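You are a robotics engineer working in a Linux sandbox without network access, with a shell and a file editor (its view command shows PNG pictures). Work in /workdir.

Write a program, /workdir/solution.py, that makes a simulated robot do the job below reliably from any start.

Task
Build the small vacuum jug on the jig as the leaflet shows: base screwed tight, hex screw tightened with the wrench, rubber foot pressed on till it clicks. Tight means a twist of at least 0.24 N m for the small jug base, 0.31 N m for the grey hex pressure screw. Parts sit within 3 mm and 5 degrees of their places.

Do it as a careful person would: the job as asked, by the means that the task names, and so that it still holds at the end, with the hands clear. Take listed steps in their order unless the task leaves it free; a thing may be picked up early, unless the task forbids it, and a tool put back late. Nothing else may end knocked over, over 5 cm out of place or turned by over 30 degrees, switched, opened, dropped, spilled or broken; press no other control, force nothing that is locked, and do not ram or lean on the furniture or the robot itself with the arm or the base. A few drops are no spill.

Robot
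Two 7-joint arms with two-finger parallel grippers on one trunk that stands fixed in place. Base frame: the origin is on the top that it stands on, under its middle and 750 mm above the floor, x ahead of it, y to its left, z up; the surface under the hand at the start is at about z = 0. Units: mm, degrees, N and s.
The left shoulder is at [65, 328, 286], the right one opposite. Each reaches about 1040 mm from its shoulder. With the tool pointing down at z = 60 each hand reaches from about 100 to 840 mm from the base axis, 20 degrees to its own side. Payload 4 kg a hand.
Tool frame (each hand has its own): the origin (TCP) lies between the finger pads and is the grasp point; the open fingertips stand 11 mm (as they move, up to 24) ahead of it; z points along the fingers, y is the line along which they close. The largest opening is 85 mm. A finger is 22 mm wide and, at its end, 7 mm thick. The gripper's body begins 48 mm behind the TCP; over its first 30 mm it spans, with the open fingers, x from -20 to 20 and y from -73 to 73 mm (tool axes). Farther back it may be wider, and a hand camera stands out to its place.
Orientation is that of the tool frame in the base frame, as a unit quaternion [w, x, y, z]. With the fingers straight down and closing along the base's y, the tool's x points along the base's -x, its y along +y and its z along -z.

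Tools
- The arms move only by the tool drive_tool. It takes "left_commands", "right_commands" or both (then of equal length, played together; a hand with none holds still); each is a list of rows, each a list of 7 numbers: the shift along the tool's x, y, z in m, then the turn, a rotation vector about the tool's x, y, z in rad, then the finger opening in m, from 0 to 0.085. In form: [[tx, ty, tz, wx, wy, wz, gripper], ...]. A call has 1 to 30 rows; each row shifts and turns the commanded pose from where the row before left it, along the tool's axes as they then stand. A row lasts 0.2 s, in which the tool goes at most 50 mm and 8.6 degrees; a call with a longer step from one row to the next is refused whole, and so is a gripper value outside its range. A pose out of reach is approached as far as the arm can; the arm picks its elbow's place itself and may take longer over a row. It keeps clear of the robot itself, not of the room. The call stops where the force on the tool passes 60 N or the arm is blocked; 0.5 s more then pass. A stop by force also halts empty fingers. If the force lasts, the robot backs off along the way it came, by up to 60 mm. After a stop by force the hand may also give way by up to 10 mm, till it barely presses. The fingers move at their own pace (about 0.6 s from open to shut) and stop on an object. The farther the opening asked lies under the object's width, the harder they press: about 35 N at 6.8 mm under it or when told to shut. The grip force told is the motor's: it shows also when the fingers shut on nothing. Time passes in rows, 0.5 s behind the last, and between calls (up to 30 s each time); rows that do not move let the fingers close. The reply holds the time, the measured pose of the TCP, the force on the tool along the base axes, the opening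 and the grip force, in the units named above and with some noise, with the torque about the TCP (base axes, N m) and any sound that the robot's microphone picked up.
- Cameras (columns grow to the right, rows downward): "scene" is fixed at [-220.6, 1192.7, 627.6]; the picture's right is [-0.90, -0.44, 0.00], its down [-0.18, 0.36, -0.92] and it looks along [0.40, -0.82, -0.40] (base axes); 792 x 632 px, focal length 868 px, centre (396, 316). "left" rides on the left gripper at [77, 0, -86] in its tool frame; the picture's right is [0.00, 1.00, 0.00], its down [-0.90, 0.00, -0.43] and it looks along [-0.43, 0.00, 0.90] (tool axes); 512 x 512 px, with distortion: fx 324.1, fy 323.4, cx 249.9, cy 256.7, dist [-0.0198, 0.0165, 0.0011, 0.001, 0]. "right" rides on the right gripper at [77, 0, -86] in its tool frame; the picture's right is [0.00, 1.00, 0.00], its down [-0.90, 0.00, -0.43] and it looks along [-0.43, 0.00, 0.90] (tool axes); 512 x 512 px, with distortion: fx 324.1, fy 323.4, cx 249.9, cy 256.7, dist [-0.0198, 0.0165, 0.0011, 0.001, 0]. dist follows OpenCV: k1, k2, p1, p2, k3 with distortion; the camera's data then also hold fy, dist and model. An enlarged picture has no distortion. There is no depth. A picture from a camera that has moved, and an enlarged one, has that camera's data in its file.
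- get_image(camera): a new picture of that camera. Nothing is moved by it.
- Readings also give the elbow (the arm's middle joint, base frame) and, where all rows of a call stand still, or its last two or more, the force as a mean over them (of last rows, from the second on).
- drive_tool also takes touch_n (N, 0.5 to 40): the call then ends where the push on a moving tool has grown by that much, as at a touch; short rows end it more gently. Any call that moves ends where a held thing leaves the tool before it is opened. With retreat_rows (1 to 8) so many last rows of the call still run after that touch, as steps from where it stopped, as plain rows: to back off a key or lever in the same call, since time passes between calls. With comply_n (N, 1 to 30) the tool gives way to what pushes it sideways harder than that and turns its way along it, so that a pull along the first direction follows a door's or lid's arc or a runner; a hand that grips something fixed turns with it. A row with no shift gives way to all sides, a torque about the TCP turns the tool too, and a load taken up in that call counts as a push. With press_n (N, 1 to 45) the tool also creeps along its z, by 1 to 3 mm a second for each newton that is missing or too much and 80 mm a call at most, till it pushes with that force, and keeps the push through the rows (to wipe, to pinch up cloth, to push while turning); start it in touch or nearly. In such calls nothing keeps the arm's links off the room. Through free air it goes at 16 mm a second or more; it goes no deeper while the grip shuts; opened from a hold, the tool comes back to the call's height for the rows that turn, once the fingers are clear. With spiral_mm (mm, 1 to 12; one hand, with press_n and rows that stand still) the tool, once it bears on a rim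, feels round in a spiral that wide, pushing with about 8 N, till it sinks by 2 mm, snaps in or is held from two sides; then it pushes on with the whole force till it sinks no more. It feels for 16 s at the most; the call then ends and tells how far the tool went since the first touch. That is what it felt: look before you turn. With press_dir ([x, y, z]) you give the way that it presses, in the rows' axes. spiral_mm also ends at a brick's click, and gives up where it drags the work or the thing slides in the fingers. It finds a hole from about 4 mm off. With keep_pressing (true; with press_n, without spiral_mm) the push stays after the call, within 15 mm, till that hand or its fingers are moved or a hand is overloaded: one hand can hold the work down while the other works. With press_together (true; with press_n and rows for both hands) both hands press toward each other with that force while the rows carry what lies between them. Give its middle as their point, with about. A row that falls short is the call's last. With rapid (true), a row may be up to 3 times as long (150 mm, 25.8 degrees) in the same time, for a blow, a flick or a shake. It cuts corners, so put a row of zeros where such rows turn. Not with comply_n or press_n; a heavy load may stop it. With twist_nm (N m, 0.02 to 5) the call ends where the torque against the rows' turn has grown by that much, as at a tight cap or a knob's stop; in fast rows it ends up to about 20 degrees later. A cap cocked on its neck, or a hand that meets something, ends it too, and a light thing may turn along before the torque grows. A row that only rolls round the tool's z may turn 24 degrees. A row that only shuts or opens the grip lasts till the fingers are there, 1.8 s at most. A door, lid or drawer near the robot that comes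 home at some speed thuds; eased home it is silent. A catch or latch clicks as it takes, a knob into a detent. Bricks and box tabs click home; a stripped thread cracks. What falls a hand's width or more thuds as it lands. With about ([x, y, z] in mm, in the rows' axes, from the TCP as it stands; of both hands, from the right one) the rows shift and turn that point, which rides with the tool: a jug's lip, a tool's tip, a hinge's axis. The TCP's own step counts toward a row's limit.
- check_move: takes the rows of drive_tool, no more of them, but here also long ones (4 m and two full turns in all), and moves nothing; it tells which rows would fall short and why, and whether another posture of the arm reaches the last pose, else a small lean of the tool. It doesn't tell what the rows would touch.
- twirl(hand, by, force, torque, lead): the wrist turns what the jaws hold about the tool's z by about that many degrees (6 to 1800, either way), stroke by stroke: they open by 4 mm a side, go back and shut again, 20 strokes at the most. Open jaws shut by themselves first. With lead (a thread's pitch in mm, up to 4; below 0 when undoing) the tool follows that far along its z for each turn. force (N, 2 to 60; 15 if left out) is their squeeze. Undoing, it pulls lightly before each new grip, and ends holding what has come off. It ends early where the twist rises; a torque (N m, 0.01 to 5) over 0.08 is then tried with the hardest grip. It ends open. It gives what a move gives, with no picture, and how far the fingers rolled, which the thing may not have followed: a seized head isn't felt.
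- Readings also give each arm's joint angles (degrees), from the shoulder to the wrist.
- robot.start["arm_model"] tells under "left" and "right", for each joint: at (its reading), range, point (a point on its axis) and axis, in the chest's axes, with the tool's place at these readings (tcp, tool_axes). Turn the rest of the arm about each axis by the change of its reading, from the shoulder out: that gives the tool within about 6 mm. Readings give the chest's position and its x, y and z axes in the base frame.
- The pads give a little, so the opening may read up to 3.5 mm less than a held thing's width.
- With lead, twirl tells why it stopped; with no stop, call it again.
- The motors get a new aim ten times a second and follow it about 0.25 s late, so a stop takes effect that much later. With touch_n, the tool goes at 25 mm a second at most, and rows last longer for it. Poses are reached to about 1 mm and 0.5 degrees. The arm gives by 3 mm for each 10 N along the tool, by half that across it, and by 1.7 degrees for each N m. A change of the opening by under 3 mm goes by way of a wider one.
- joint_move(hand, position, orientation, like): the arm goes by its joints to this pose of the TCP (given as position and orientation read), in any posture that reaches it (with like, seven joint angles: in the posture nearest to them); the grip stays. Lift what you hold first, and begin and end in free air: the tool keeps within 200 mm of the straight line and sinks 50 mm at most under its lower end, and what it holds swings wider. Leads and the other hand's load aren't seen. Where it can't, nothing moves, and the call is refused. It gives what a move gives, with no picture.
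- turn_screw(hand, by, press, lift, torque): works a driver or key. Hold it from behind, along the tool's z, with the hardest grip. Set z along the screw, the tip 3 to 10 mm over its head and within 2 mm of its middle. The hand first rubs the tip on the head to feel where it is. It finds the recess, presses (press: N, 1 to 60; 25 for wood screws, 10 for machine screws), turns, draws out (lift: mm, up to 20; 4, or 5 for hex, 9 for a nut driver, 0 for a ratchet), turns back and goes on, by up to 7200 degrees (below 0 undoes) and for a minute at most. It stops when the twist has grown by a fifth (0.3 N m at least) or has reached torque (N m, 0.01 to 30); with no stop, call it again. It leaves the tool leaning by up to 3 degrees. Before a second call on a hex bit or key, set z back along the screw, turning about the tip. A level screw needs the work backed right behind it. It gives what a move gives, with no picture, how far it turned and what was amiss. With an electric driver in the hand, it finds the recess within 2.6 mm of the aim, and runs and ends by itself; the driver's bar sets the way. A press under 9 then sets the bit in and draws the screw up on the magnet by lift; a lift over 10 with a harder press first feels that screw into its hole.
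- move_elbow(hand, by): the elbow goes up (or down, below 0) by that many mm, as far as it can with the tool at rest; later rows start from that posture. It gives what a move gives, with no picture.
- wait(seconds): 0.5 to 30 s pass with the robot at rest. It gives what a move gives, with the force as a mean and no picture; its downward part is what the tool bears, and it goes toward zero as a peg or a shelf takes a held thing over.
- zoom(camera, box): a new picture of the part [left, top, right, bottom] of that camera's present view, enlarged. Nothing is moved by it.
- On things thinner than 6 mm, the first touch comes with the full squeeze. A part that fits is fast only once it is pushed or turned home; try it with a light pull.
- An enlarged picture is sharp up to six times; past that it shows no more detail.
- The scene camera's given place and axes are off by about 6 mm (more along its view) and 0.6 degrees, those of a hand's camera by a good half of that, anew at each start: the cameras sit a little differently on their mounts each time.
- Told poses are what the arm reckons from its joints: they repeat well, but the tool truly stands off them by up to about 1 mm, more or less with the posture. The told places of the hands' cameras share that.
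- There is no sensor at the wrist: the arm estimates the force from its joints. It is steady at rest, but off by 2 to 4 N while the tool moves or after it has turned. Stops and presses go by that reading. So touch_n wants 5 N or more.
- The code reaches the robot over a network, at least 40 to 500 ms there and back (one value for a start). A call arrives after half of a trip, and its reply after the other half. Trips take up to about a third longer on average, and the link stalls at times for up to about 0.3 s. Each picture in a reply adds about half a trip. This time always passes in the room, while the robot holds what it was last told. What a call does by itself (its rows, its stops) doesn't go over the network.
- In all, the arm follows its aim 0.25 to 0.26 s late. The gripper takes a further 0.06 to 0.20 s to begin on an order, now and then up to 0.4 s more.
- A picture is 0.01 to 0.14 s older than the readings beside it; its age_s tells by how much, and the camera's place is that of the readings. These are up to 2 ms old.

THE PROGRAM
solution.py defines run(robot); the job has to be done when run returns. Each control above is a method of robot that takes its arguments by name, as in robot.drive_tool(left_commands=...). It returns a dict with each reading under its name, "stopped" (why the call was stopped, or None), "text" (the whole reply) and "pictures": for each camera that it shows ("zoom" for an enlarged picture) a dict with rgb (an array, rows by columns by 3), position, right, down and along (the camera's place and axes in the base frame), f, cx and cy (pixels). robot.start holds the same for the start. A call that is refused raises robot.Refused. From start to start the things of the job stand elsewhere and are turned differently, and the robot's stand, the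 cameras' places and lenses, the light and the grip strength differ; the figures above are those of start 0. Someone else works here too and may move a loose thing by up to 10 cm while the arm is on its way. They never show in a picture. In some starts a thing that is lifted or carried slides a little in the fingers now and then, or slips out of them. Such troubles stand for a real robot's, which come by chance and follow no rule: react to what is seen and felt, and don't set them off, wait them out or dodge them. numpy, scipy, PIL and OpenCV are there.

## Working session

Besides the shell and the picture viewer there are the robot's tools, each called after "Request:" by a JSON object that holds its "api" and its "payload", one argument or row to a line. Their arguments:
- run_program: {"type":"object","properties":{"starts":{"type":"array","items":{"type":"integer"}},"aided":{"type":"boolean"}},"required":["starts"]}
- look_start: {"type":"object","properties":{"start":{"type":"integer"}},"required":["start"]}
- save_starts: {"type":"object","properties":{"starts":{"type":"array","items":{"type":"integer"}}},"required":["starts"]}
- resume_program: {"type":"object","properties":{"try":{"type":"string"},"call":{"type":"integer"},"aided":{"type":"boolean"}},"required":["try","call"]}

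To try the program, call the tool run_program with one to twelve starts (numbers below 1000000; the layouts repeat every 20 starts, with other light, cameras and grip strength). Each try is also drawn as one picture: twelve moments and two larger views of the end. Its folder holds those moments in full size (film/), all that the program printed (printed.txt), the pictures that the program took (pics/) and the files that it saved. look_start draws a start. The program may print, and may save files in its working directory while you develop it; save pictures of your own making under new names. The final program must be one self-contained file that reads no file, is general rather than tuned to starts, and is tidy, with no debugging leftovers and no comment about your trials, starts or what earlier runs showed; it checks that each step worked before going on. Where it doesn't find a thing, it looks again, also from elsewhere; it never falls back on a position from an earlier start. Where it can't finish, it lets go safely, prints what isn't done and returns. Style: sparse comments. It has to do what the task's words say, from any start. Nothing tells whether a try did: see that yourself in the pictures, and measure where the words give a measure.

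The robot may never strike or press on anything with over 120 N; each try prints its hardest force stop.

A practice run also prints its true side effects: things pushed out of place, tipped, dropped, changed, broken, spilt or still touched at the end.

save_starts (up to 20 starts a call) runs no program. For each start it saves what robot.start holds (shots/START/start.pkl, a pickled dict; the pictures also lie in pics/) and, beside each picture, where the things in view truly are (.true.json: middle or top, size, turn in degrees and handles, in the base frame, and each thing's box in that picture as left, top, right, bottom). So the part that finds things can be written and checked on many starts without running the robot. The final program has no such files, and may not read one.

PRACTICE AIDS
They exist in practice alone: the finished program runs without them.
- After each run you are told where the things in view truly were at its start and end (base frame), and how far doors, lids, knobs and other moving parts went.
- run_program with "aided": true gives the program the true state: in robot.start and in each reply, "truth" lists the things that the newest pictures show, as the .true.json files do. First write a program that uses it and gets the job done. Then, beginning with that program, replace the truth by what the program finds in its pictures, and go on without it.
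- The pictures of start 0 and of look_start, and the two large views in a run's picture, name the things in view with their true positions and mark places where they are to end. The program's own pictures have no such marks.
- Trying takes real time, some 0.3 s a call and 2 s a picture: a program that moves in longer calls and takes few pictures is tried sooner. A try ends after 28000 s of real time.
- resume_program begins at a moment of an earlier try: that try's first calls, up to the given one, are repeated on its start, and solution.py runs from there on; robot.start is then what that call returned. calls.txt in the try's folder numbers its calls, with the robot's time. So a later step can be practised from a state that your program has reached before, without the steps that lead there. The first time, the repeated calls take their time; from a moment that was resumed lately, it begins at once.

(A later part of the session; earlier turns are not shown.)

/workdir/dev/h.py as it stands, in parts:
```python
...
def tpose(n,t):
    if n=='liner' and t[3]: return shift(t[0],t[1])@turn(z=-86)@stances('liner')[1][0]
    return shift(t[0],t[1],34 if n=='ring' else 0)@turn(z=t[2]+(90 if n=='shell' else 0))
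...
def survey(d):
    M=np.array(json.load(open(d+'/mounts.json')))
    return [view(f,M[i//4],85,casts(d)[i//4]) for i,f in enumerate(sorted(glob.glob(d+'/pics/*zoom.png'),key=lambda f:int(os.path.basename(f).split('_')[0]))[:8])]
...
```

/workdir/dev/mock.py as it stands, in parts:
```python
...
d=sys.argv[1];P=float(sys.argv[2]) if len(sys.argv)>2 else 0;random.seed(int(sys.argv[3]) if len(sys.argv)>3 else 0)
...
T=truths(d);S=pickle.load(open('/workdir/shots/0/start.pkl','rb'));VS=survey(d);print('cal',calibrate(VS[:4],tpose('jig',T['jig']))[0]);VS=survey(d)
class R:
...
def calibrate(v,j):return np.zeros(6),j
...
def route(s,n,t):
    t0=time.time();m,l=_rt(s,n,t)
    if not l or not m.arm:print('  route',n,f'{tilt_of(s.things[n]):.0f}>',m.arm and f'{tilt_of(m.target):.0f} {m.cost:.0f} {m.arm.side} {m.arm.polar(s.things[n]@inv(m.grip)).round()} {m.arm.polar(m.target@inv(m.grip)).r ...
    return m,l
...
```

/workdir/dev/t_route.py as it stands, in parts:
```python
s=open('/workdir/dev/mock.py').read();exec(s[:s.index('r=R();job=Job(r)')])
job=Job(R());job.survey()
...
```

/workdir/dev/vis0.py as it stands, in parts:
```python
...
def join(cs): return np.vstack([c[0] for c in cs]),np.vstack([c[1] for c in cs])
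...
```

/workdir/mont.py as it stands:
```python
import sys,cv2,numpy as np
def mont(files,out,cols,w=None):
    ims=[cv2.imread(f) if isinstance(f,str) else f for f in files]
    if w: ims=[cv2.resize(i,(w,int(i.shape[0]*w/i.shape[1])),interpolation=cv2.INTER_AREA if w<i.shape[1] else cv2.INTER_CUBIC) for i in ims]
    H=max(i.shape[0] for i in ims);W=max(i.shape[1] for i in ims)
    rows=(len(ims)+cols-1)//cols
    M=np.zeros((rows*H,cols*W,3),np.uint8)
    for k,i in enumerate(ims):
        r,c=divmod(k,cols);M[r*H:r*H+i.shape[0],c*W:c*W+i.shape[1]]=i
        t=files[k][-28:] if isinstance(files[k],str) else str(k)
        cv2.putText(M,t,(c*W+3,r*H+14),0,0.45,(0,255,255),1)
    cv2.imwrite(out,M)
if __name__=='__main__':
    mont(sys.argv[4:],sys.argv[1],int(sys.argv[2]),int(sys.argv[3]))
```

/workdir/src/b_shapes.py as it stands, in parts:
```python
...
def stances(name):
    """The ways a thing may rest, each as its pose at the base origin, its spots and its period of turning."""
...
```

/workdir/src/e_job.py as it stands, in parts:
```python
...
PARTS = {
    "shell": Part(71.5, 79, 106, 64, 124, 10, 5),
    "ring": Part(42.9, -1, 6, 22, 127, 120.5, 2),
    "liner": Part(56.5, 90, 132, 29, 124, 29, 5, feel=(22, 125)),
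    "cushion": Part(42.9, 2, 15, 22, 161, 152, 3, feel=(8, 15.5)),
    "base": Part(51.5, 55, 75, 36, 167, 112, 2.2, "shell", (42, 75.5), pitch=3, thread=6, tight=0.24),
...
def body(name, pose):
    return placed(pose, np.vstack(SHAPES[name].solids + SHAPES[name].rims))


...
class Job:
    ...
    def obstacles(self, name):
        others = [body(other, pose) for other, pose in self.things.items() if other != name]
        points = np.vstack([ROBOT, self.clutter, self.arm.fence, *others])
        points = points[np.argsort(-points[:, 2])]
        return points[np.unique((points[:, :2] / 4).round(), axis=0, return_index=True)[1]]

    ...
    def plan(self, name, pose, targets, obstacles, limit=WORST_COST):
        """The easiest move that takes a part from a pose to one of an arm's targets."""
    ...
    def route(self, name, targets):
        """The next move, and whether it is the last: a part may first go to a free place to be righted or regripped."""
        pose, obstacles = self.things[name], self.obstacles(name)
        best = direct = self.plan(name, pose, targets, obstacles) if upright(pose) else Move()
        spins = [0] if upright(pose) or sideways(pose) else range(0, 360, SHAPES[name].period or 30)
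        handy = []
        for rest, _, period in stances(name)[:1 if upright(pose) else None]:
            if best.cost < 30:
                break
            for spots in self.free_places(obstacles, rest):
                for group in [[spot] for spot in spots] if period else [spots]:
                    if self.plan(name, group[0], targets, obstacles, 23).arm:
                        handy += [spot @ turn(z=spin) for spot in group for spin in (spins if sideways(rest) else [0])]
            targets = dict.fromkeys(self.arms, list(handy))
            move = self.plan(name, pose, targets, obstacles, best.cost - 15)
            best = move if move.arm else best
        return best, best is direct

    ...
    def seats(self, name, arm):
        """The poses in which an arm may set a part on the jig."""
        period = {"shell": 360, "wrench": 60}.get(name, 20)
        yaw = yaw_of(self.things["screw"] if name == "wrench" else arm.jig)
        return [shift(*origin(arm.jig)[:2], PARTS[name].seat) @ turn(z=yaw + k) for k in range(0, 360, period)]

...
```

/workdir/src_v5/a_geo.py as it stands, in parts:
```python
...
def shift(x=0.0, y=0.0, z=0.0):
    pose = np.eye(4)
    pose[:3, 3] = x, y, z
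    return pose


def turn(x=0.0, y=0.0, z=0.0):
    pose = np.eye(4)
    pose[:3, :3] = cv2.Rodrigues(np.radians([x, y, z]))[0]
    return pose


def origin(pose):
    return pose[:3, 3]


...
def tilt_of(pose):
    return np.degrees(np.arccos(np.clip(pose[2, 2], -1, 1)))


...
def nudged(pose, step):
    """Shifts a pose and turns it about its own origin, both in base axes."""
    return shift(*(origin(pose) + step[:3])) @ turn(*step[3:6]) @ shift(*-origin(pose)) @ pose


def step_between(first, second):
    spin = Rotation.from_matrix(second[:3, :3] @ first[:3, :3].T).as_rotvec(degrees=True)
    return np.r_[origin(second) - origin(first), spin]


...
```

```bash
cd /workdir && cat src/c_vision.py; cat src/a_geo.py
```

```text
# Vision

SHOULDERS = {"left": np.array([60, 330, 285.8]), "right": np.array([60, -330, 285.8])}
BENCH_X, BENCH_Y = np.arange(-132, 720, 4), np.arange(-640, 720, 4)
BENCH = lattice(BENCH_X, BENCH_Y, [0])
FLOOR, TALLEST = -750, 270


def fingertip(opening):
    """How far the fingertips stand ahead of the TCP."""
    return float(np.interp(opening, [0, 27, 43, 58, 72, 85], [24, 23.3, 21.8, 19.3, 15.7, 11]))


def robot_solids(tool, opening):
    yield placed(tool, lattice((-40, 22), (-75, 75), [-58]))
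    for side in (-1, 1):
        tip = lattice((-12, 12), side * (opening / 2 + np.array([-1, 9])), [fingertip(opening) + 1])
        root = lattice((-13, 13), side * (opening / 2 + np.array([-4, 16])), [-52])
        yield placed(tool, np.vstack([tip, root]))
    for shoulder in SHOULDERS.values():
        yield lathe((50, 0), (55, 330)) + shoulder * [1, 1, 0]
    yield np.vstack([lathe((52, 0), (52, 45)), lattice((-115, 68), (-30, 30), [105])])


class View:
    """A picture without distortion from a hand camera, corrected for its mount's error and its colour cast."""

    def __init__(self, picture, mount, cast, tool, opening):
        self.rgb = picture["rgb"].astype(np.float32)
        self.focal = picture["f"]
        self.centre = np.array([picture["cx"], picture["cy"]]) - 0.5
        self.told = shift(*picture["position"])
        axes = np.c_[picture["right"], picture["down"], picture["along"]]
        self.told[:3, :3] = Rotation.from_matrix(axes).as_matrix()
        self.remount(mount)
        self.recolour(cast)
        self.soft = cv2.GaussianBlur(16 * np.sqrt(self.rgb + 4), (0, 0), 1)
        self.clear = np.ones(self.rgb.shape[:2], np.float32)
        for solid in robot_solids(tool, opening):
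            if placed(self.inward, solid)[:, 2].min() > 5:
                cv2.fillConvexPoly(self.clear, cv2.convexHull(self.project(solid).astype(np.int32)), 0)

    def remount(self, mount):
        self.inward = inv(self.told @ shift(*mount[:3]) @ turn(*mount[3:]))

    def project(self, points):
        x, y, z = self.inward[:3, :3] @ points.reshape(-1, 3).T + self.inward[:3, 3:]
        scale = self.focal / np.maximum(z, 5)
        return np.c_[self.centre[0] + scale * x, self.centre[1] + scale * y].reshape(*points.shape[:-1], 2)

    @staticmethod
    def sample(image, pixels):
        """Reads an image at an array of rows of pixels; outside it reads 0."""
        chunks = np.array_split(np.clip(pixels, -9, 9999).astype(np.float32), len(pixels) // 30000 + 1)
        return np.concatenate([cv2.remap(image, chunk, None, cv2.INTER_LINEAR) for chunk in chunks])

    def recolour(self, cast):
        smooth = cv2.GaussianBlur(self.rgb, (0, 0), 1)
        red, green, blue = cv2.split(np.log(smooth + 8) - np.float32(cast))
        warm, cool = red - green, blue - green
        bench = ramp(warm, -0.05, -0.1) * ramp(cool, 0.08, 0)
        exposure = np.median(smooth[warm < -0.2, 1]) if (warm < -0.2).mean() > 0.1 else 75
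        level = smooth[..., 1] / exposure + ramp(smooth[..., 0], 235, 250)
        grey = ramp(abs(warm), 0.2, 0.11) * ramp(cool, 0.28, 0.16)
        black = ramp(level, 0.42, 0.25)
        rough = cv2.blur(abs(green - cv2.blur(green, (7, 7))), (7, 7))
        tinted = ramp(cool, 0.18, 0.3)
        speck = ramp(cv2.morphologyEx(green, cv2.MORPH_BLACKHAT, np.ones((9, 9))), 0.25, 0.5)
        self.colours = {
            "bench": bench * (1 - black), "pale": grey * (1 - bench) * ramp(level, 0.85, 1.25), "black": black,
            "charcoal": grey * ramp(level, 1.2, 0.9) * ramp(level, 0.12, 0.25),
            "dark": np.maximum(black, grey * ramp(level, 1.2, 0.9)), "red": ramp(warm, 0.5, 0.68),
            "blue": tinted, "pin": cv2.dilate(np.maximum(tinted, speck), np.ones((5, 5))),
            "plain": ramp(rough, 0.035, 0.015)}

    def shows(self, points):
        return self.sample(self.clear, self.project(points)[:, None])[:, 0] > 0.9

    def outline(self, shape, pose):
        """The shape's visible edges: points in its own frame, their pixels and their normals in the picture."""
        covered = np.zeros_like(self.clear)
        loops = []
        for solid in shape.solids:
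            pixels = self.project(placed(pose, solid)).astype(np.float32)
            order = cv2.convexHull(pixels, returnPoints=False)[:, 0]
            cv2.fillConvexPoly(covered, pixels[order].round().astype(np.int32), 1)
            loops.append(solid[order])
        outer = self.clear * (1 - cv2.erode(covered, np.ones((5, 5))))
        eye = origin(inv(self.inward @ pose))
        rims = [] if abs(eye[2]) < 0.5 * norm(eye) else shape.rims if eye[2] > 0 else shape.under
        found = []
        for loop, shown in [(loop, outer) for loop in loops] + [(rim, self.clear) for rim in rims]:
            loop = np.vstack([loop, loop[:1]])
            sides = np.diff(self.project(placed(pose, loop)), axis=0)
            run = np.r_[0, np.cumsum(norm(sides, axis=1) + 1e-6)]
            stops = np.linspace(0, run[-1], int(np.clip(run[-1] / 5, 16, 200)) + 2)[1:-1]
            points = np.stack([np.interp(stops, run, column) for column in loop.T], 1)
            along = sides[np.searchsorted(run, stops) - 1]
            normals = along[:, ::-1] * [1, -1] / (norm(along, axis=1, keepdims=True) + 1e-9)
            pixels = self.project(placed(pose, points))
            keep = self.sample(shown, pixels[None])[0] > 0.99
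            found.append(np.c_[points, pixels, normals][keep & (abs(pixels - 255.5) < 250).all(1)])
        return np.split(np.vstack(found), [3, 5], axis=1)

    def contrast(self, pixels, normals, reach):
        """Edge strength from 0 to 1 along each normal, at half-pixel steps from -reach to reach."""
        spots = pixels[:, None] + np.arange(-reach - 0.5, reach + 0.6, 0.5)[:, None] * normals[:, None]
        shades = self.sample(self.soft, np.clip(spots, 0, len(self.soft) - 1))
        slope = np.square(shades[:, 2:] - shades[:, :-2]).sum(2) ** 0.75
        return slope / (slope + 12)


def colour_match(views, spots, pose, offsets):
    """How well the views show the spots' colours, for the pose shifted by each of the offsets."""
    total, count = np.zeros(len(offsets)), np.full(len(offsets), 0.4)
    for view in views:
        seen = np.flatnonzero(view.shows(placed(pose, spots[0][1]).mean(0) + offsets))
        if not len(seen):
            continue
        score, weight = 1, 1
        for colour, points in spots:
            pixels = view.project(offsets[seen, None] + placed(pose, points))
            clear = view.sample(view.clear, pixels)
            share = (view.sample(view.colours[colour.lstrip("-")], pixels) * clear).sum(1) / (clear.sum(1) + 1e-3)
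            score *= 0.05 + 0.95 * (1 - share if colour.startswith("-") else share)
            weight = np.minimum(weight, clear.mean(1))
        total[seen] += score * weight ** 2
        count[seen] += weight ** 2
    return total / count


def colour_score(views, spots, pose):
    return colour_match(views, spots, pose, np.zeros((1, 3)))[0] if spots else 1.0


def edge_match(views, shape, pose, spread):
    """Lays the outline on the edges near a pose, which may be nudged by up to each row of spread either way."""
    slopes, outlines = [], []
    for view in views:
        points, pixels, normals = view.outline(shape, pose)
        if len(points) >= 12:
            points, pixels, normals = (rows[::len(points) * len(views) // 500 + 1] for rows in (points, pixels, normals))
            moved = [view.project(placed(nudged(pose, step / 50), points)) - pixels for step in spread]
            slopes.append(50 * (np.array(moved) * normals).sum(2))
            outlines.append((view, pixels, normals))
    if not slopes:
        return pose, 0.0
    slopes = np.hstack(slopes)
    reach = int(min(abs(slopes).sum(0).max(), 120)) + 8
    contrast = np.vstack([view.contrast(pixels, normals, reach) for view, pixels, normals in outlines])
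    contrast -= uniform_filter1d(contrast, 33)
    count = (41, 25, 13, 7, 5)[len(spread) - 1]
    grid = lattice(*[np.linspace(-1, 1, count)] * len(spread))
    rows = np.arange(len(contrast), dtype=np.float32)[:, None].repeat(len(grid), 1)
    best = np.zeros(len(spread))
    for scale in (1, 0.35, 0.12, 0.04):
        blurred = maximum_filter1d(contrast, 2 * int(1.4 * scale * np.median(norm(slopes, axis=0)) / (count - 1)) + 1)
        trials = np.clip(best + scale * grid, -1, 1)
        columns = np.float32(2 * slopes.T) @ np.float32(trials.T) + 2 * reach
        scores = cv2.remap(blurred, columns, rows, cv2.INTER_LINEAR).mean(0)
        best = trials[scores.argmax()]
    return nudged(pose, best @ spread), float(scores.max())


def fit(views, shape, pose, spread):
    pose, _ = edge_match(views, shape, pose, spread)
    return edge_match(views, shape, pose, spread / 4)


def refit(views, name, pose, reach, doubt=0):
    """Fits a resting thing anew, within reach of the pose and turned from it by up to doubt."""
    shape = SHAPES[name]
    spread = np.diag([reach, reach, 0, 0, 0, 9])[[0, 1, 5] if shape.period or sideways(pose) else [0, 1]]
    if doubt and not sideways(pose):
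        pose, _ = edge_match(views, shape, pose, spread)
        turned = [edge_match(views, shape, pose @ turn(z=yaw), spread) for yaw in range(-doubt, doubt, 15)]
        pose, _ = max(turned, key=lambda match: match[1] * colour_score(views, shape.marks, match[0]))
    if name == "wrench" and 60 < tilt_of(pose) < 120 and len(views) > 1:
        # It rolls till one end of its bar rests on something.
        pose, _ = edge_match(views, shape, pose, spread)
        spread = np.vstack([spread * 0.7, np.r_[0, 0, 0, 7 * pose[:3, 2]]])
    return fit(views, shape, pose, spread)


def fit_held(view, name, pose, tool, slips):
    """Fits a part that may have slid and swung between the pads; slips are pairs of depth and angle to start from."""
    shape, across, up, still = SHAPES[name], tool[:3, 1], np.array([0, 0, 1]), np.zeros(3)
    along, lever = np.cross(across, up), origin(pose) - placed(tool, [0, 0, 10])
    swing = np.r_[np.radians(np.cross(across, lever)), across]
    spread = np.array([np.r_[2 * along, still], np.r_[across, still], np.r_[2.5 * up, still], 3 * swing, np.r_[still, 3 * up]])
    matches = []
    for depth, angle in slips:
        start = shift(z=-depth) @ tool @ shift(z=10) @ turn(y=angle) @ shift(z=-10) @ inv(tool) @ pose
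        start, _ = edge_match([view], shape, start, spread[:3 if depth else 2] * (2 if angle else 1))
        if shape.period:
            start, _ = edge_match([view], shape, start, spread[4:] * shape.period / 60)
        found, score = fit([view], shape, start, spread[:5 if shape.period else 4] * [1, 1, depth != 0, 1, 1, 1])
        matches.append((found, score * (max(0.9 - 0.01 * abs(depth), 0.8) - 0.003 * abs(angle) if depth else 1)))
    return max(matches, key=lambda match: match[1])


def fit_askew(views, name, seat):
    """Fits a part that has caught over its seat, however it is tilted and turned."""
    shape = SHAPES[name]
    middle = shift(z=shape.solids[0][:, 2].mean())
    spread = np.diag([12, 12, 12, 12, 12, 0])[:5]
    tilts = [turn(*tilt) for tilt in lattice(*[range(-45, 46, 15)] * 2) if norm(tilt) < 50]
    matches = [edge_match(views, shape, seat @ middle @ shift(z=9) @ tilt @ inv(middle), spread[:3]) for tilt in tilts]
    matches = [fit(views, shape, pose, spread * 0.7) for pose, _ in sorted(matches, key=lambda match: -match[1])[:4]]
    pose, score = max(matches, key=lambda match: match[1])
    return pose, score * colour_score(views, shape.spots[:1], pose)


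def candidates(views, name, places, stance, close):
    """Where among the places a thing may rest in a stance, as pairs of score and pose."""
    rest, spots, period = stance
    colour, points = spots[0]
    core = placed(rest, points)[::3] * ([0.15, 0.15, 1] if period else 1)
    likely = places[colour_match(views, [(colour, core)], np.eye(4), places) > 0.12]
    if not len(likely):
        return
    yaws = np.arange(0, period if period > 60 else 1, 8 if name in ("jig", "wrench") else 15)
    scores = np.array([colour_match(views, spots, turn(z=yaw) @ rest, likely) for yaw in yaws])
    tries, apart, turned = (10, 12, 40) if sideways(rest) else (4, 20, 360)
    enough = max(0.1, 0.4 * scores.max())
    for _ in range(tries):
        which, where = np.unravel_index(scores.argmax(), scores.shape)
        if scores[which, where] < enough:
            return
        scores[np.ix_(abs(wrap(yaws - yaws[which])) < turned, norm(likely - likely[where], axis=1) < apart)] = 0
        pose = shift(*likely[where]) @ turn(z=yaws[which]) @ rest
        showing = [view for view in views if view.shows(placed(pose, points)).any()]
        if sideways(rest):
            pose, _ = refit(showing, name, pose, 14)
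        pose, edges = refit(showing, name, pose, 7, {"screw": 30, "shell": 180}.get(name, 0))
        if close and showing:
            # Enlarged views disagree by more than an edge's width.
            edges = np.mean([edge_match([view], SHAPES[name], pose, 1.5 * np.eye(2, 6))[1] for view in showing])
        yield edges * colour_score(showing, spots, pose), pose


def calibrate(views, jig):
    """Solves a camera's mounting error together with the jig's pose."""
    plate = Shape(SHAPES["jig"].solids, [], [])

    def state(values):
        for view in views:
            view.remount(values[:6])
        return nudged(jig, [*values[6:8], 0, 0, 0, values[8]])

    def misses(values):
        pose = state(values)
        off = [((view.project(placed(pose, points)) - edges) * normals).sum(1) for view, points, edges, normals in marks]
        return np.concatenate(off + [values[:6] * [0.3, 0.3, 0.2, 3, 3, 3]])

    values = np.zeros(9)
    for shape, reach in ((plate, 30), (plate, 10), (SHAPES["jig"], 5), (SHAPES["jig"], 2)):
        pose, marks = state(values), []
        for view in views:
            points, pixels, normals = view.outline(shape, pose)
            if len(points) >= 12:
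                offsets = view.contrast(pixels, normals, reach).argmax(1) / 2 - reach
                marks.append((view, points, pixels + offsets[:, None] * normals, normals))
        values = least_squares(misses, values, loss="cauchy", f_scale=max(0.7, reach / 4), max_nfev=30).x
    return values[:6], state(values)


def colour_cast(views, jig):
    """What a camera makes of the jig's white plate."""
    spots = placed(jig, SHAPES["jig"].spots[0][1])
    shades = np.log(np.vstack([view.sample(cv2.blur(view.rgb, (7, 7)), view.project(spots)[None])[0] for view in views]) + 8)
    return np.median(shades - shades[:, 1:2], axis=0)


def surroundings(views):
    """Points as high as whatever covers the bench may be, and a fence of points where the unknown room begins."""
    cells = lattice(BENCH_X[::3], BENCH_Y[::3], [0])
    seen, bare = np.zeros((2, len(cells)), bool)
    for view in views:
        shown = view.shows(cells)
        seen |= shown
        bare |= shown & (view.sample(view.colours["bench"], view.project(cells)[:, None])[:, 0] > 0.9)
    covered = (~bare).reshape(len(BENCH_X[::3]), -1).astype(np.uint8)
    cells[:, 2] = np.minimum(24 * cv2.distanceTransform(covered, cv2.DIST_L2, 5).ravel() - 12, TALLEST)
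    low, high = np.quantile(cells[bare, :2], [0.002, 0.998], axis=0)
    cells[((cells[:, :2] < low) | (cells[:, :2] > high)).any(1), 2] = FLOOR
    fence = [lattice([high[0]], BENCH_Y[::8], [900]), lattice(BENCH_X[::8], (low[1] - 200, high[1] + 200), [900])]
    return cells[seen & ~bare | (cells[:, 2] == FLOOR)], np.vstack(fence)


"""Builds the small vacuum jug on its jig. Lengths in mm, angles in degrees, poses as 4 x 4 matrices."""
from collections import defaultdict
from contextlib import suppress
from dataclasses import dataclass
from functools import cache, partial
from itertools import product

import cv2
import numpy as np
from numpy.linalg import inv, norm
from scipy.ndimage import maximum_filter1d, uniform_filter1d
from scipy.optimize import least_squares
from scipy.spatial.transform import Rotation


# Geometry

def shift(x=0.0, y=0.0, z=0.0):
    pose = np.eye(4)
    pose[:3, 3] = x, y, z
    return pose


def turn(x=0.0, y=0.0, z=0.0):
    pose = np.eye(4)
    pose[:3, :3] = cv2.Rodrigues(np.radians([x, y, z]))[0]
    return pose


def origin(pose):
    return pose[:3, 3]


def heading(vector):
    return np.degrees(np.arctan2(vector[1], vector[0]))


def yaw_of(pose):
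    return heading(pose[:, 1]) - 90


def tilt_of(pose):
    return np.degrees(np.arccos(np.clip(pose[2, 2], -1, 1)))


def upright(pose):
    return tilt_of(pose) < 8


def sideways(pose):
    return 8 <= tilt_of(pose) < 170


def wrap(angle, period=360):
    return (angle + period / 2) % period - period / 2


def placed(pose, points):
    return np.asarray(points, float) @ pose[:3, :3].T + origin(pose)


def nudged(pose, step):
    """Shifts a pose and turns it about its own origin, both in base axes."""
    return shift(*(origin(pose) + step[:3])) @ turn(*step[3:6]) @ shift(*-origin(pose)) @ pose


def step_between(first, second):
    spin = Rotation.from_matrix(second[:3, :3] @ first[:3, :3].T).as_rotvec(degrees=True)
    return np.r_[origin(second) - origin(first), spin]


def alike(first, second):
    return norm(origin(first) - origin(second)) < 25 and abs(tilt_of(first) - tilt_of(second)) < 20


def ramp(value, zero, one):
    return np.clip((value - zero) / (one - zero), 0, 1)


def hoop(radius, z, count=48):
    angle = np.linspace(0, 2 * np.pi, count, endpoint=False)
    return np.c_[radius * np.cos(angle), radius * np.sin(angle), np.full(count, z)]


def disc(radius, z):
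    return np.vstack([hoop(radius, z, 12), hoop(radius / 2, z, 6)])


def lathe(*profile, count=48):
    return np.vstack([hoop(radius, z, count) for radius, z in profile])


def depth_within(solid, points):
    """How far each point lies within the solid's footprint; below 0 outside it."""
    hull = cv2.convexHull(solid[:, :2].astype(np.float32))
    return np.array([cv2.pointPolygonTest(hull, (x, y), True) for x, y, _ in points])


def lattice(*axes):
    return np.stack(np.meshgrid(*axes, indexing="ij"), -1).reshape(-1, len(axes)).astype(float)
```

```bash
cd /workdir && cat dev/mock.py; cat dev/shim.py
```

```text
# kinematic smoke test: python3 dev/mock.py RUN_DIR [fault probability]
exec(open('/workdir/dev/h.py').read())
import random
d=sys.argv[1];P=float(sys.argv[2]) if len(sys.argv)>2 else 0;random.seed(int(sys.argv[3]) if len(sys.argv)>3 else 0)
FALL=eval(sys.argv[4]) if len(sys.argv)>4 else {}
T=truths(d);S=pickle.load(open('/workdir/shots/0/start.pkl','rb'));VS=survey(d);print('cal',calibrate(VS[:4],tpose('jig',T['jig']))[0]);VS=survey(d)
class R:
    class Refused(Exception):pass
    start=S;n=0
    def __init__(s):
        s.T={};s.op={'left':85,'right':85};s.tw=0
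        for h in s.op:s.T[h]=shift(*S[h+'_position'])@pointing(0)@turn(z=0);s.T[h][:3,:3]=Rotation.from_quat(np.roll(S[h+'_orientation'],-1)).as_matrix()
    def rep(s,stop=None,text=''):
        s.n+=1;r={'stopped':stop,'text':text}
        for h in s.op:r.update({h+'_position':origin(s.T[h]).tolist(),h+'_orientation':np.roll(Rotation.from_matrix(s.T[h][:3,:3]).as_quat(),1),h+'_opening':s.op[h],h+'_moment':[0,0,s.tw],h+'_joint angles':[0]*7,h+'_elbow':[0,0,900],h+'_wrist_force':[0,0,0],h+'_grip_force':30})
        return r
    def wait(s,seconds):return s.rep()
    def joint_move(s,hand,position,orientation,like):
        s.T[hand]=shift(*position);s.T[hand][:3,:3]=Rotation.from_quat(np.roll(orientation,-1)).as_matrix();return s.rep()
    def drive_tool(s,touch_n=None,twist_nm=None,press_n=None,**k):
        (key,rows),=k.items();h=key.split('_')[0];assert 0<len(rows)<=30
        import inspect;st=[f.function for f in inspect.stack(0)[1:4]]
        for r in rows:
            assert norm(r[:3])<=.05 and (norm(r[3:6])<=np.radians(8.6) or norm(r[:5])<1e-6 and abs(r[5])<np.radians(24)) and 0<=r[6]<=.085,r
            s.T[h]=s.T[h]@shift(*np.array(r[:3])*1000)@turn(*np.degrees(r[3:6]))
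            if 'close_on' in st:s.op[h]=r[6]*1000+(10 if random.random()>P else 0)
            elif not (job.arm.side==h and job.arm.load_width):s.op[h]=r[6]*1000;s.tw=0
            if job.held and random.random()<P/100:s.op[h]-=10;print('  inject loss',job.held);return s.rep('left')
            if touch_n and 'lower' in st and (s.T[h]@job.grip)[2,3]<PARTS[job.held].seat:return s.rep('touch')
            if touch_n and 'feel_height' in st and r is rows[-7]:return s.rep('touch')
        if twist_nm and random.random()<.5:s.tw=.7;return s.rep('twist')
        return s.rep(text='heard: snap' if press_n else '')
Arm.look=lambda s,*a:VS[0]
def candidates(v,n,p,st,c):return [] if st is not stances(n)[0] else [(.5,tpose(n,T[n]) if n not in FALL else shift(*T[n][:2])@turn(z=random.uniform(0,360))@stances(n)[FALL[n]][0])] if random.random()>P else []
def calibrate(v,j):return np.zeros(6),j
def refit(v,n,p,*a):return p,(.1 if random.random()<P else .3)
def fit_held(v,s,p,*sp):return (job.arm.tool@job.grip),.3
def colour_cast(v,j):return np.zeros(3)
_cl=surroundings(VS)
def surroundings(v):return _cl
def fit_askew(v,n,s):return s,0
Job.ring_shows=lambda s:random.random()>P
_rt=Job.route
def route(s,n,t):
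    t0=time.time();m,l=_rt(s,n,t)
    if not l or not m.arm:print('  route',n,f'{tilt_of(s.things[n]):.0f}>',m.arm and f'{tilt_of(m.target):.0f} {m.cost:.0f} {m.arm.side} {m.arm.polar(s.things[n]@inv(m.grip)).round()} {m.arm.polar(m.target@inv(m.grip)).round()}',f'{time.time()-t0:.0f}s')
    return m,l
Job.route=route
r=R();job=Job(r);t=time.time();job.build();print(r.n,'calls',round(time.time()-t),'s')


# ---- dev shim
import pickle as _pk, json as _js, traceback as _tb, time as _tm
np.set_printoptions(suppress=True,precision=1,linewidth=200,floatmode='fixed')
_N={'small jug shell':'shell','small seal ring':'ring','small glass liner':'liner','red rubber cushion':'cushion','small jug base':'base','grey hex pressure screw':'screw','grey rubber foot':'foot','bench socket wrench':'wrench'}
class _G: ops=[];elbow=999;tw=[];strokes=[];pecks={};rel={};pos={};T={};T0={};log=[];zooms=0;recs=[];calls=0;t=0;depth=0;job=None;last=None;notes=[]
def _log(*a): _G.log.append(f"[{_G.calls} {_G.t:.0f}s] "+' '*_G.depth+' '.join(str(x) for x in a))
def _true(n):
    t=_G.T.get(n)
    return f"T{n[:3]}{[int(c) for c in t['centre']]} y{t['yaw']:.0f} t{t['tilt']} z{t['foot_top_z'][0]:.0f}" if t else ''
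def _p(T): return f"{origin(T)} y{heading(T[:,2]) if sideways(T) else yaw_of(T):.1f} t{tilt_of(T):.0f}"
class _Robot:
    def __init__(s,r): s.r=r;s.start=r.start;s.Refused=r.Refused;s.see(r.start)
    def see(s,rep):
        if 'truth' in rep:
            for t in (rep['truth']['things'] if isinstance(rep['truth'],dict) else rep['truth']):
                _G.T[_N.get(t['name'],t['name'])]=t;_G.T0.setdefault(t['name'],t)
        _G.t=rep.get('time',_G.t)
        j=_G.job
        if 'truth' in rep and j:
            for t in (rep['truth']['things'] if isinstance(rep['truth'],dict) else rep['truth']):
                n=_N.get(t['name'],t['name']);c=np.array(t['centre'],float)
                if n==j.held:
                    if j.arm.side+'_position' in rep:
                        T=shift(*rep[j.arm.side+'_position']);T[:3,:3]=Rotation.from_quat(np.roll(rep[j.arm.side+'_orientation'],-1)).as_matrix()
                        rel=np.r_[placed(inv(T),c),t['tilt']]
                        if n in _G.rel and norm((rel-_G.rel[n])[:3])>2.4:_log('SLIDE',n,rel-_G.rel[n],'tool',origin(T));_G.notes.append(f'slide {n} {(rel-_G.rel[n]).round().astype(int)}');_G.rel[n]=rel
                        _G.rel.setdefault(n,rel)
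                    _G.pos.pop(n,None)
                else:
                    _G.rel.pop(n,None)
                    if n in _G.pos and norm(c-_G.pos[n])>4 and c[2]<75 and not j.arm.load_width:_log('MOVED',n,c-_G.pos[n],_true(n),'tool',origin(j.arm.tool));_G.notes.append(f'moved {n} {norm(c-_G.pos[n]):.0f}')
                    _G.pos[n]=c
    def __getattr__(s,n):
        def f(**k):
            _G.calls+=1
            if _tm.process_time()-_G.t0>700: raise RuntimeError('cpu')
            rep=getattr(s.r,n)(**k);s.see(rep);_G.zooms+=n=='zoom'
            known=('position','orientation','wrist_force','moment','opening','grip_force','joint angles','elbow','chest','time:','joints allow','mean force','stops so far')
            if n=='wait':_G.tw.append(rep[_G.job.arm.side+'_moment'][2])
            if n!='zoom':
                _G.last=rep;_G.ops.append(rep.get(_G.job.arm.side+'_opening'))
                for h in ('left','right'):
                    if h+'_elbow' in rep and rep[h+'_elbow'][2]<_G.elbow:
                        _G.elbow=rep[h+'_elbow'][2]
                        if _G.elbow<300:_log('ELBOW',h,rep[h+'_elbow'],rep[h+'_position'],rep[h+'_joint angles'])
                ex=[l.split('; the commanded')[0][:200].replace('the force on the tool changed by as much as was asked','touch').replace('the torque grew by the amount asked','twist').replace('stopped in row ','r').replace(' (left hand)','').replace(' (right hand)','') for l in rep['text'].split('\n') if not any(q in l.split(':')[0]+':' for q in known)]
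                if ex and _G.job:
                    h=_G.job.arm.side;_log('!',ex,rep[h+'_position'],'F',rep[h+'_wrist_force'],'Mz',rep[h+'_moment'][2],'op',rep[h+'_opening'],_true(_G.job.held))
            return rep
        return f
def _wrap(cls,name,after=None):
    f=getattr(cls,name)
    def g(s,*a,**k):
        _G.depth+=1
        try: r=f(s,*a,**k)
        except Trouble as e: _G.depth-=1;_log('EXC',name,a[:1] if a and isinstance(a[0],str) else '',repr(e),_G.ops[-2:] if name=='close_on' else '');raise
        _G.depth-=1
        if after: after(s,r,*a,**k)
        return r
    setattr(cls,name,g)
def _rec(kind,s,n,before,after): _G.recs.append(dict(kind=kind,name=n,zoom=_G.zooms-1,mount=s.arm.mount,opening=s.arm.opening,side=s.arm.side,tool=s.arm.tool,before=before,after=after,true=_G.T.get(n)))
_em=edge_match
def edge_match(*a):
    r=_em(*a);_G.fit=r;return r
_sight=Job.sight
def _s(s,n,*a,**k):
    b=s.things[n].copy();r=_sight(s,n,*a,**k);_rec('sight',s,n,b,_G.fit);_log('sight',n,r,f'{_G.fit[1]:.2f}',_p(_G.fit[0]),'d',step_between(b,_G.fit[0])[[0,1,2,5]],_true(n),'z#',_G.zooms-1);return r
Job.sight=_s
_cg=Job.check_grip
def _c(s,*a,**k):
    n=s.held;b=s.arm.tool@s.grip;_G.fits=[]
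    try: r=_cg(s,*a,**k)
    except Trouble: _rec('hand',s,n,b,(b,0));_log('inhand FAIL',n,[int(100*q[1]) for q in _G.fits],_true(n),'z#',_G.zooms-1);raise
    _rec('hand',s,n,b,(s.arm.tool@s.grip,max(q[1] for q in _G.fits)));R=turn(z=-yaw_of(s.arm.tool))[:3,:3]
    f=lambda p:np.r_[R@step_between(b,p)[:3],(R@step_between(b,p)[3:])[1:]]
    _log('inhand',n,_p(b),[int(100*q[1]) for q in _G.fits],'used',f(s.arm.tool@s.grip),_true(n),'z#',_G.zooms-1);return r
_ft=fit;_G.fits=[]
def fit(*a):
    r=_ft(*a);_G.fits.append(r);return r
Job.check_grip=_c
_wrap(Job,'measure_jig',lambda s,r,a,*b:_log('jig',a.side,_p(a.jig),a.mount.round(2).tolist()))
_lk=Arm.look
def _l(s,*a):
    v=_lk(s,*a);v.rec=dict(zoom=_G.zooms-1,mount=s.mount,tool=s.tool,opening=s.opening,side=s.side);return v
Arm.look=_l
_sp=Job.sightings;_G.spots=[]
def _spot(s,n,views,near,radius,strictness,fallen=True):
    _G.cand=[];th={q:p.copy() for q,p in s.things.items()};r=_sp(s,n,views,near,radius,strictness,fallen)
    _G.spots.append(dict(name=n,views=[v.rec for v in views],a=(near,radius) if strictness<1 else (),k=dict(strictness=strictness,fallen=fallen),things=th,clutter=s.clutter,doubts=list(s.doubts[n]),true=_G.T.get(n),found=r[0] if r else None))
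    _log('spot',n,radius,_p(r[0]) if r else None,[f'{100*c[0]:.0f}t{tilt_of(c[1]):.0f}' for c in _G.cand[:4]],_true(n),'#',len(_G.spots)-1);return r
Job.sightings=_spot
_wrap(Job,'plan',lambda s,r,n,p,*a:p is s.things[n] and (_log('plan',n,f'{r.cost:.1f}',r.arm.side,'pick',r.arm.polar(s.things[n]@inv(r.grip)),'place',r.arm.polar(r.target@inv(r.grip)),_p(r.target)) if r.arm else _log('plan',n,None)))
_wrap(Job,'route',lambda s,r,n,*a:r[1] or _G.notes.append(f'via {n} {tilt_of(s.things[n]):.0f}>{tilt_of(r[0].target):.0f}'))
_wrap(Job,'set_down',lambda s,r,p:_log('set',_p(p),[_true(n) for n in s.things if s.things[n] is p]))
_wrap(Job,'take',lambda s,r,n,*a:_log('took',n,'op',s.arm.opening,np.array(s.arm.joints).round().astype(int),_true(n)))
_wrap(Job,'place_shell',lambda s,r:_log('handle',_p(s.things['shell']),_true('shell')) or _G.notes.append(f"h{wrap(yaw_of(s.things['shell'])-yaw_of(s.arm.jig)):.0f}"))
_wrap(Job,'ring_shows',lambda s,r:_log('ring_shows',r,_true('ring'),'z#',_G.zooms-1) or r or _G.notes.append('noring'))
_wrap(Job,'hover',lambda s,r,t:_log('hover',r,origin(s.arm.tool@s.grip)-origin(t),_true(s.held)))
_wrap(Job,'free_hand',lambda s,r:_log('freed'))
_wrap(Job,'pick',lambda s,r,n,*a,**k:_log('picked',n,'op',s.arm.opening,'gf',_G.last[s.arm.side+'_grip_force'],np.array(s.arm.joints).round().astype(int)))
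_wrap(Job,'lower',lambda s,r,t,*a,**k:_log('lowered',s.held,r,origin(s.arm.tool@s.grip)-origin(t),_true(s.held)))
_wrap(Job,'stroke',lambda s,r,n,*a,**k:_G.strokes.append(n[0]+str(int(100*r))) or _log('stroke',n,np.round(r,2).tolist(),_G.tw[-6:],_true(n),_true('screw') if n=='wrench' else ''))
_wrap(Job,'feel_height',lambda s,r,n,*a:_log('top',n,round(r,1),_true(n)))
_wrap(Job,'search',lambda s,r,n,*a:_G.notes.append('search '+n))
for _n in ('reach','close_on','drive'): _wrap(Arm,_n)
_cd=candidates
def candidates(*a):
    c=list(_cd(*a));_G.cand=sorted(_G.cand+c,key=lambda p:-p[0]);return c
_ji=Job.__init__
def _init(s,r): _ji(s,r);_G.job=s
Job.__init__=_init
_run=run
def run(robot):
    t0=_G.t0=_tm.process_time()
    try: _run(_Robot(robot))
    except Exception: _log(_tb.format_exc());print(_tb.format_exc()[-400:])
    open('log.txt','w').write('\n'.join(_G.log)+'\n');_pk.dump(_G.recs,open('recs.pkl','wb'));_pk.dump(_G.spots,open('spots.pkl','wb'))
    if _G.T0:_js.dump(_G.T0,open('truth.json','w'))
    _js.dump([a.mount.tolist() for a in _G.job.arms],open('mounts.json','w'))
    print('elbow',int(_G.elbow),'cpu',round(_tm.process_time()-t0),_G.notes,*_G.strokes)
```

```bash
cd /workdir && cp -r src src_v6 && cat dev/h.py && cat > dev/fast.py <<'EOF'

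_cost0=Job.cost;_CC={'o':None}
def _cost(s,arm,n,pose,tool,obs):
    if _CC['o'] is not obs:_CC.clear();_CC['o']=obs
    if tool[2,2]>-.3 or abs(tool[2,1])>.2:return np.inf
    k=(arm.side,(tool.round(2)+0.).tobytes())
    if k not in _CC:_CC[k]=_cost0(s,arm,n,pose,tool,obs)
    return _CC[k]
Job.cost=_cost
EOF
cat dev/fast.py >> dev/shim.py
cat > dev/t_chain.py <<'EOF'
# t_chain.py RUN_DIR 0 seed "{}" name count
s=open('/workdir/dev/mock.py').read();exec(s[:s.index('_rt=Job.route')].replace("print('cal',calibrate(VS[:4],tpose('jig',T['jig']))[0]);",""));exec(open('/workdir/dev/fast.py').read())
job=Job(R());job.survey();n=sys.argv[5];rng=np.random.default_rng(int(sys.argv[3]))
order=['shell','ring','liner','cushion','base','screw','wrench','foot']
for q in order[:order.index(n)]:
    if q!='wrench':job.things[q]=job.seats(q,job.arm)[0];job.skyline=max(job.skyline,PARTS[q].seat+PARTS[q].height)
home=job.things[n];post=origin(job.things['jig']);out=[];t0=time.time()
for i in range(int(sys.argv[6])):
    while True:
        xy=(origin(home)+rng.uniform(0,.8)*(post-origin(home)))[:2]+rng.normal(0,60,2);k=rng.integers(1,len(stances(n)))
        if n=='wrench' and rng.random()<.5:k=1
        p=shift(*xy)@turn(z=rng.uniform(0,360))@stances(n)[k][0];o=job.obstacles(n)
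        if norm(body(n,p)[::7,None,:2]-o[norm(o[:,:2]-xy,axis=1)<200][:,:2],axis=2).min(initial=99)>8:break
    job.sources[n]=[home];job.things[n]=p;ch=[]
    for _ in range(6):
        if n=='wrench' and 60<tilt_of(job.things[n])<120:job.things[n]=job.things[n]@turn(z=rng.uniform(-6,6))
        m,l=job.route(n,{a:job.seats(n,a) for a in job.arms})
        if not m.arm:ch.append('NONE%s'%origin(job.things[n])[:2].round());break
        ch.append(f'{tilt_of(job.things[n]):.0f}({m.cost:.0f})')
        if l:break
        job.sources[n].append(job.things[n]);job.things[n]=nudged(m.target,[*rng.normal(0,2,2),0,0,0,rng.normal(0,1.5)])
    else:ch.append('LOOP')
    out.append('>'.join(ch))
print(d[-3:],f'{time.time()-t0:.0f}s',' | '.join(out))
EOF
ls runs | grep "04[567]" | tr '\n' ' '; time python3 dev/t_chain.py runs/047_start278 0 1 "{}" wrench 5
```

```text
import os;os.environ["OPENBLAS_NUM_THREADS"]="1";import cv2;cv2.setNumThreads(1)
import sys,glob,time,os;sys.path.insert(0,'/workdir/dev');sys.path.insert(0,'/workdir')
from util import load,truths,SH
from mont import mont
import json,pickle
exec(''.join(open(f).read() for f in sorted(glob.glob('/workdir/src/*.py'))))
np.set_printoptions(suppress=True,precision=2,linewidth=170)
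CAM=shift(77,0,-86);CAM[:3,:3]=np.array([[0,1,0],[-.9025,0,-.4307],[-.4307,0,.9025]]).T
def view(f,mount=np.zeros(6),opening=85,cast=np.zeros(3)):
    p=load(f);T=shift(*p['position']);T[:3,:3]=np.c_[p['right'],p['down'],p['along']]
    return View(p,mount,cast,T@inv(CAM),opening)
def draw(v,name=None,pose=None,img=None,col=(0,255,255)):
    if img is None: img=(np.power(v.rgb[:,:,::-1]/255.,.6)*255*(0.75+0.25*v.clear[...,None])).astype(np.uint8).copy()
    if name:
        for u in v.outline(SHAPES[name] if isinstance(name,str) else name,pose)[1]: cv2.circle(img,tuple(int(round(k*16)) for k in u),8,col,-1,cv2.LINE_AA,4)
    return img
def tpose(n,t):
    if n=='liner' and t[3]: return shift(t[0],t[1])@turn(z=-86)@stances('liner')[1][0]
    return shift(t[0],t[1],34 if n=='ring' else 0)@turn(z=t[2]+(90 if n=='shell' else 0))
@cache
def casts(d):
    M=np.array(json.load(open(d+'/mounts.json')));fs=sorted(glob.glob(d+'/pics/*zoom.png'),key=lambda f:int(os.path.basename(f).split('_')[0]))
    return [colour_cast([view(f,M[a]) for f in fs[12-4*a:16-4*a]],tpose('jig',truths(d)['jig'])) for a in (0,1)]
def survey(d):
    M=np.array(json.load(open(d+'/mounts.json')))
    return [view(f,M[i//4],85,casts(d)[i//4]) for i,f in enumerate(sorted(glob.glob(d+'/pics/*zoom.png'),key=lambda f:int(os.path.basename(f).split('_')[0]))[:8])]
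def recs(d):
    fs=sorted(glob.glob(d+'/pics/*zoom.png'),key=lambda f:int(os.path.basename(f).split('_')[0]));R=pickle.load(open(d+'/recs.pkl','rb'))
    for r in R:r['file']=fs[r['zoom']];r['dir']=d
    return R
def rview(r): return View(load(r['file']),r['mount'],casts(r['dir'])[r['side']=='right'],r['tool'],r['opening'])
def rdraw(r,pose=None):
    v=rview(r);im=draw(v,r['name'],r['after'][0] if pose is None else pose);cv2.putText(im,f"{r['dir'].split('start')[-1]} {r['kind']} {r['zoom']} {r['after'][1]:.2f}",(40,24),0,.8,(255,255,255),2);return im
045_start252 045_start253 045_start254 045_start255 045_start256 045_start257 045_start258 045_start259 045_start312 045_start317 045_start320 045_start322 046_start260 046_start261 046_start262 046_start263 046_start264 046_start265 046_start266 046_start267 046_start268 046_start269 046_start270 046_start271 047_start272 047_start273 047_start274 047_start275 047_start276 047_start277 047_start278 047_start279 278 27s 95(28)>0(3) | 150(8)>95(20)>0(3) | 95(2)>95(0)>95(0)>95(1)>95(20)>0(4) | 95(21)>0(4) | 95(1)>95(21)>0(4)
real	0m30.348s
user	0m29.810s
sys	0m0.311s
```

```bash
cd /workdir && python3 - <<'EOF'
import sys;sys.path.insert(0,'dev');from ed import *
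sub(J,"""                    if self.plan(name, group[0], targets, obstacles, 23).arm:
""","""                    tried = any(norm(step_between(group[0], former)) < 20 for former in [pose, *self.sources[name]])
                    if not tried and self.plan(name, group[0], targets, obstacles, 23).arm:
""")
EOF
(ls -d runs/046_start26[0-9] runs/046_start27[01] runs/047_start27[2-9]) | timeout 560 xargs -P2 -I{} python3 dev/t_chain.py {} 0 2 "dict()" wrench 6
```

```text
261 9s 95(21)>0(3) | 95(1)>95(20)>0(3) | 150(8)>95(20)>0(3) | 95(17)>0(2) | 95(20)>0(2) | 95(21)>0(3)
260 26s 95(0)>95(22)>0(2) | 95(1)>95(15)>0(2) | 150(8)>95(17)>0(2) | 95(20)>0(4) | 95(0)>95(15)>0(2) | 95(17)>0(2)
262 23s 95(1)>95(17)>0(2) | 95(1)>95(18)>0(2) | 150(11)>95(16)>0(2) | 95(20)>0(3) | 95(21)>0(3) | 95(5)>95(20)>0(3)
264 16s 95(4)>95(21)>0(3) | 95(22)>0(3) | 95(21)>0(3) | 95(16)>0(3) | 150(10)>95(20)>0(3) | 95(2)>95(19)>0(3)
263 33s 95(2)>95(16)>0(2) | 95(2)>95(16)>0(2) | 95(1)>95(2)>95(2)>95(22)>0(3) | 95(4)>95(0)>95(23)>0(3) | 95(4)>95(20)>0(2) | 95(6)>95(3)>95(17)>0(4)
266 11s 95(21)>0(3) | 95(15)>0(2) | 150(8)>95(23)>0(3) | 95(19)>0(3) | 95(22)>0(2) | 150(8)>95(22)>0(3)
265 23s 95(3)>95(22)>0(3) | 95(3)>95(22)>0(3) | 150(12)>95(20)>0(3) | 95(1)>95(1)>95(21)>0(3) | 95(2)>95(22)>0(3) | 95(4)>95(19)>0(2)
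267 9s 95(22)>0(4) | 95(21)>0(4) | 95(1)>95(16)>0(5) | 95(19)>0(2) | 150(9)>95(21)>0(4) | 95(20)>0(5)
268 9s 95(21)>0(3) | 95(15)>0(2) | 150(8)>95(21)>0(3) | 95(17)>0(2) | 95(1)>95(21)>0(3) | 95(20)>0(3)
270 10s 95(21)>0(3) | 95(15)>0(2) | 150(8)>95(21)>0(3) | 95(19)>0(3) | 95(1)>95(16)>0(2) | 95(27)>0(3)
269 18s 95(0)>95(19)>0(2) | 95(2)>95(19)>0(2) | 150(13)>95(20)>0(2) | 95(15)>0(2) | 95(1)>95(18)>0(3) | 95(1)>95(18)>0(3)
271 13s 95(2)>95(22)>0(3) | 95(20)>0(3) | 95(16)>0(2) | 95(1)>95(23)>0(3) | 95(22)>0(3) | 95(1)>95(19)>0(3)
272 12s 95(22)>0(3) | 95(15)>0(2) | 95(1)>95(21)>0(3) | 95(1)>95(23)>0(3) | 95(1)>95(22)>0(3) | 95(22)>0(3)
273 14s 95(3)>95(17)>0(5) | 95(4)>95(15)>0(3) | 95(19)>0(5) | 95(18)>0(4) | 95(15)>0(5) | 95(3)>95(19)>0(3)
274 18s 95(1)>95(19)>0(3) | 95(2)>95(18)>0(3) | 95(18)>0(2) | 95(1)>95(18)>0(2) | 95(22)>0(3) | 150(10)>95(15)>0(2)
275 16s 95(21)>0(3) | 95(1)>95(22)>0(3) | 150(8)>95(20)>0(3) | 95(2)>95(21)>0(3) | 150(9)>95(18)>0(3) | 150(8)>95(21)>0(3)
276 16s 95(5)>95(16)>0(2) | 95(21)>0(3) | 150(8)>95(16)>0(2) | 150(10)>95(18)>0(4) | 95(21)>0(3) | 150(12)>95(21)>0(3)
277 16s 95(21)>0(5) | 95(1)>95(22)>0(5) | 150(8)>95(20)>0(5) | 95(15)>0(3) | 95(19)>0(2) | 95(22)>0(5)
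279 13s 150(9)>95(20)>0(3) | 150(9)>95(18)>0(3) | 95(21)>0(3) | 95(25)>0(3) | 150(8)>95(23)>0(3) | 150(9)>95(23)>0(3)
278 30s 95(0)>95(0)>95(19)>0(3) | 95(1)>95(1)>95(1)>95(21)>0(4) | 95(20)>0(4) | 150(11)>95(20)>0(4) | 150(8)>95(16)>0(3) | 150(8)>95(21)>0(4)
```

```bash
cd /workdir && (for n in shell cushion foot base screw liner; do for r in 046_start260 046_start263 046_start264 047_start278 ; do echo "runs/$r 0 3 dict() $n 5"; done; done) | timeout 560 xargs -P2 -L1 sh -c 'echo $4 $(python3 dev/t_chain.py "$0" "$@")'
```

```text
shell 260 21s 83(13)>0(6) | 83(23)>0(5) | 83(8)>83(24)>0(6) | 83(19)>0(3) | 83(13)>0(5)
shell 263 31s 83(5)>83(15)>0(7) | 83(8)>83(18)>0(5) | 83(2)>83(16)>0(6) | 83(16)>0(7) | 83(7)>83(15)>0(6)
shell 264 39s 83(3)>83(13)>0(3) | 83(9)>83(15)>0(3) | 83(4)>83(14)>0(3) | 83(7)>83(15)>0(6) | 83(15)>0(5)
shell 278 38s 83(2)>83(21)>0(6) | 83(14)>0(4) | 83(17)>0(4) | 83(4)>83(19)>0(4) | 83(1)>83(14)>0(6)
cushion 263 41s 180(19)>90(19)>0(3) | 180(15)>90(19)>0(3) | 180(19)>90(19)>0(3) | 180(19)>90(19)>0(3) | 90(19)>0(3)
cushion 260 57s 180(3)>180(16)>90(21)>0(5) | 180(2)>180(16)>90(21)>0(5) | 180(2)>180(16)>90(21)>0(5) | 90(20)>0(5) | 90(3)>90(15)>0(3)
cushion 264 39s 180(17)>90(20)>0(3) | 180(17)>90(20)>0(3) | 180(21)>90(20)>0(3) | 180(24)>90(20)>0(3) | 180(16)>90(20)>0(3)
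cushion 278 49s 180(18)>90(23)>0(4) | 180(4)>180(18)>90(23)>0(4) | 90(19)>0(4) | 180(7)>180(17)>90(23)>0(4) | 90(64)>90(22)>0(4)
foot 260 46s 180(13)>90(18)>0(3) | 180(14)>90(18)>0(4) | 90(19)>0(4) | 180(17)>90(18)>0(4) | 90(2)>90(20)>0(4)
foot 263 47s 180(17)>90(19)>0(3) | 180(17)>90(19)>0(3) | 180(18)>90(19)>0(3) | 90(5)>90(19)>0(3) | 90(4)>90(19)>0(3)
foot 264 43s 180(20)>90(20)>0(3) | 180(19)>90(20)>0(3) | 180(20)>90(20)>0(3) | 90(1)>90(22)>0(3) | 90(1)>90(21)>0(3)
foot 278 35s 180(18)>90(23)>0(3) | 180(18)>90(22)>0(4) | 90(19)>0(4) | 180(19)>90(24)>0(4) | 90(2)>90(21)>0(4)
base 263 46s 180(13)>102(20)>0(2) | 102(5)>102(19)>0(2) | 180(12)>102(20)>0(2) | 180(20)>102(20)>0(2) | 102(9)>102(19)>0(2)
base 260 61s 180(4)>180(21)>102(18)>0(3) | 180(5)>180(21)>102(18)>0(3) | 102(4)>102(16)>0(3) | 102(27)>0(3) | 180(4)>180(21)>102(18)>0(3)
base 278 38s 102(7)>102(22)>0(3) | 180(20)>102(22)>0(3) | 102(7)>102(21)>0(3) | 102(5)>102(22)>0(3) | 180(20)>102(22)>0(3)
base 264 46s 102(3)>102(18)>0(3) | 102(4)>102(19)>0(3) | 102(9)>102(18)>0(3) | 102(3)>102(17)>0(3) | 102(6)>102(18)>0(3)
screw 260 39s 180(18)>90(19)>0(3) | 61(8)>0(2) | 90(1)>90(19)>0(4) | 180(18)>90(19)>0(3) | 90(1)>90(18)>0(4)
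screw 263 43s 61(6)>90(21)>0(3) | 61(75)>0(2) | 61(14)>0(3) | NONE[ 144. -255.] | 180(15)>90(20)>0(3)
screw 278 31s 61(23)>0(3) | 61(9)>0(3) | 90(39)>90(23)>0(4) | 90(36)>0(3) | 180(19)>90(22)>0(4)
screw 264 58s 180(15)>90(18)>0(3) | 61(59)>90(16)>0(3) | 90(7)>90(16)>0(3) | 180(7)>180(17)>90(20)>0(3) | 61(23)>90(21)>0(3)
liner 260 38s 90(7)>90(19)>0(5) | 90(5)>90(20)>0(5) | 90(23)>90(18)>0(5) | 90(17)>0(5) | 90(16)>0(3)
liner 263 33s 90(19)>0(3) | NONE[235. 325.] | 90(6)>90(20)>0(3) | 90(6)>90(21)>0(3) | 90(18)>0(3)
liner 264 43s 90(9)>90(16)>0(1) | 90(20)>0(1) | 90(74)>90(20)>0(3) | 90(42)>90(18)>0(3) | 90(19)>0(1)
liner 278 27s 90(29)>90(16)>0(4) | 90(17)>0(4) | 90(21)>0(4) | 90(25)>0(4) | 90(16)>0(4)
```

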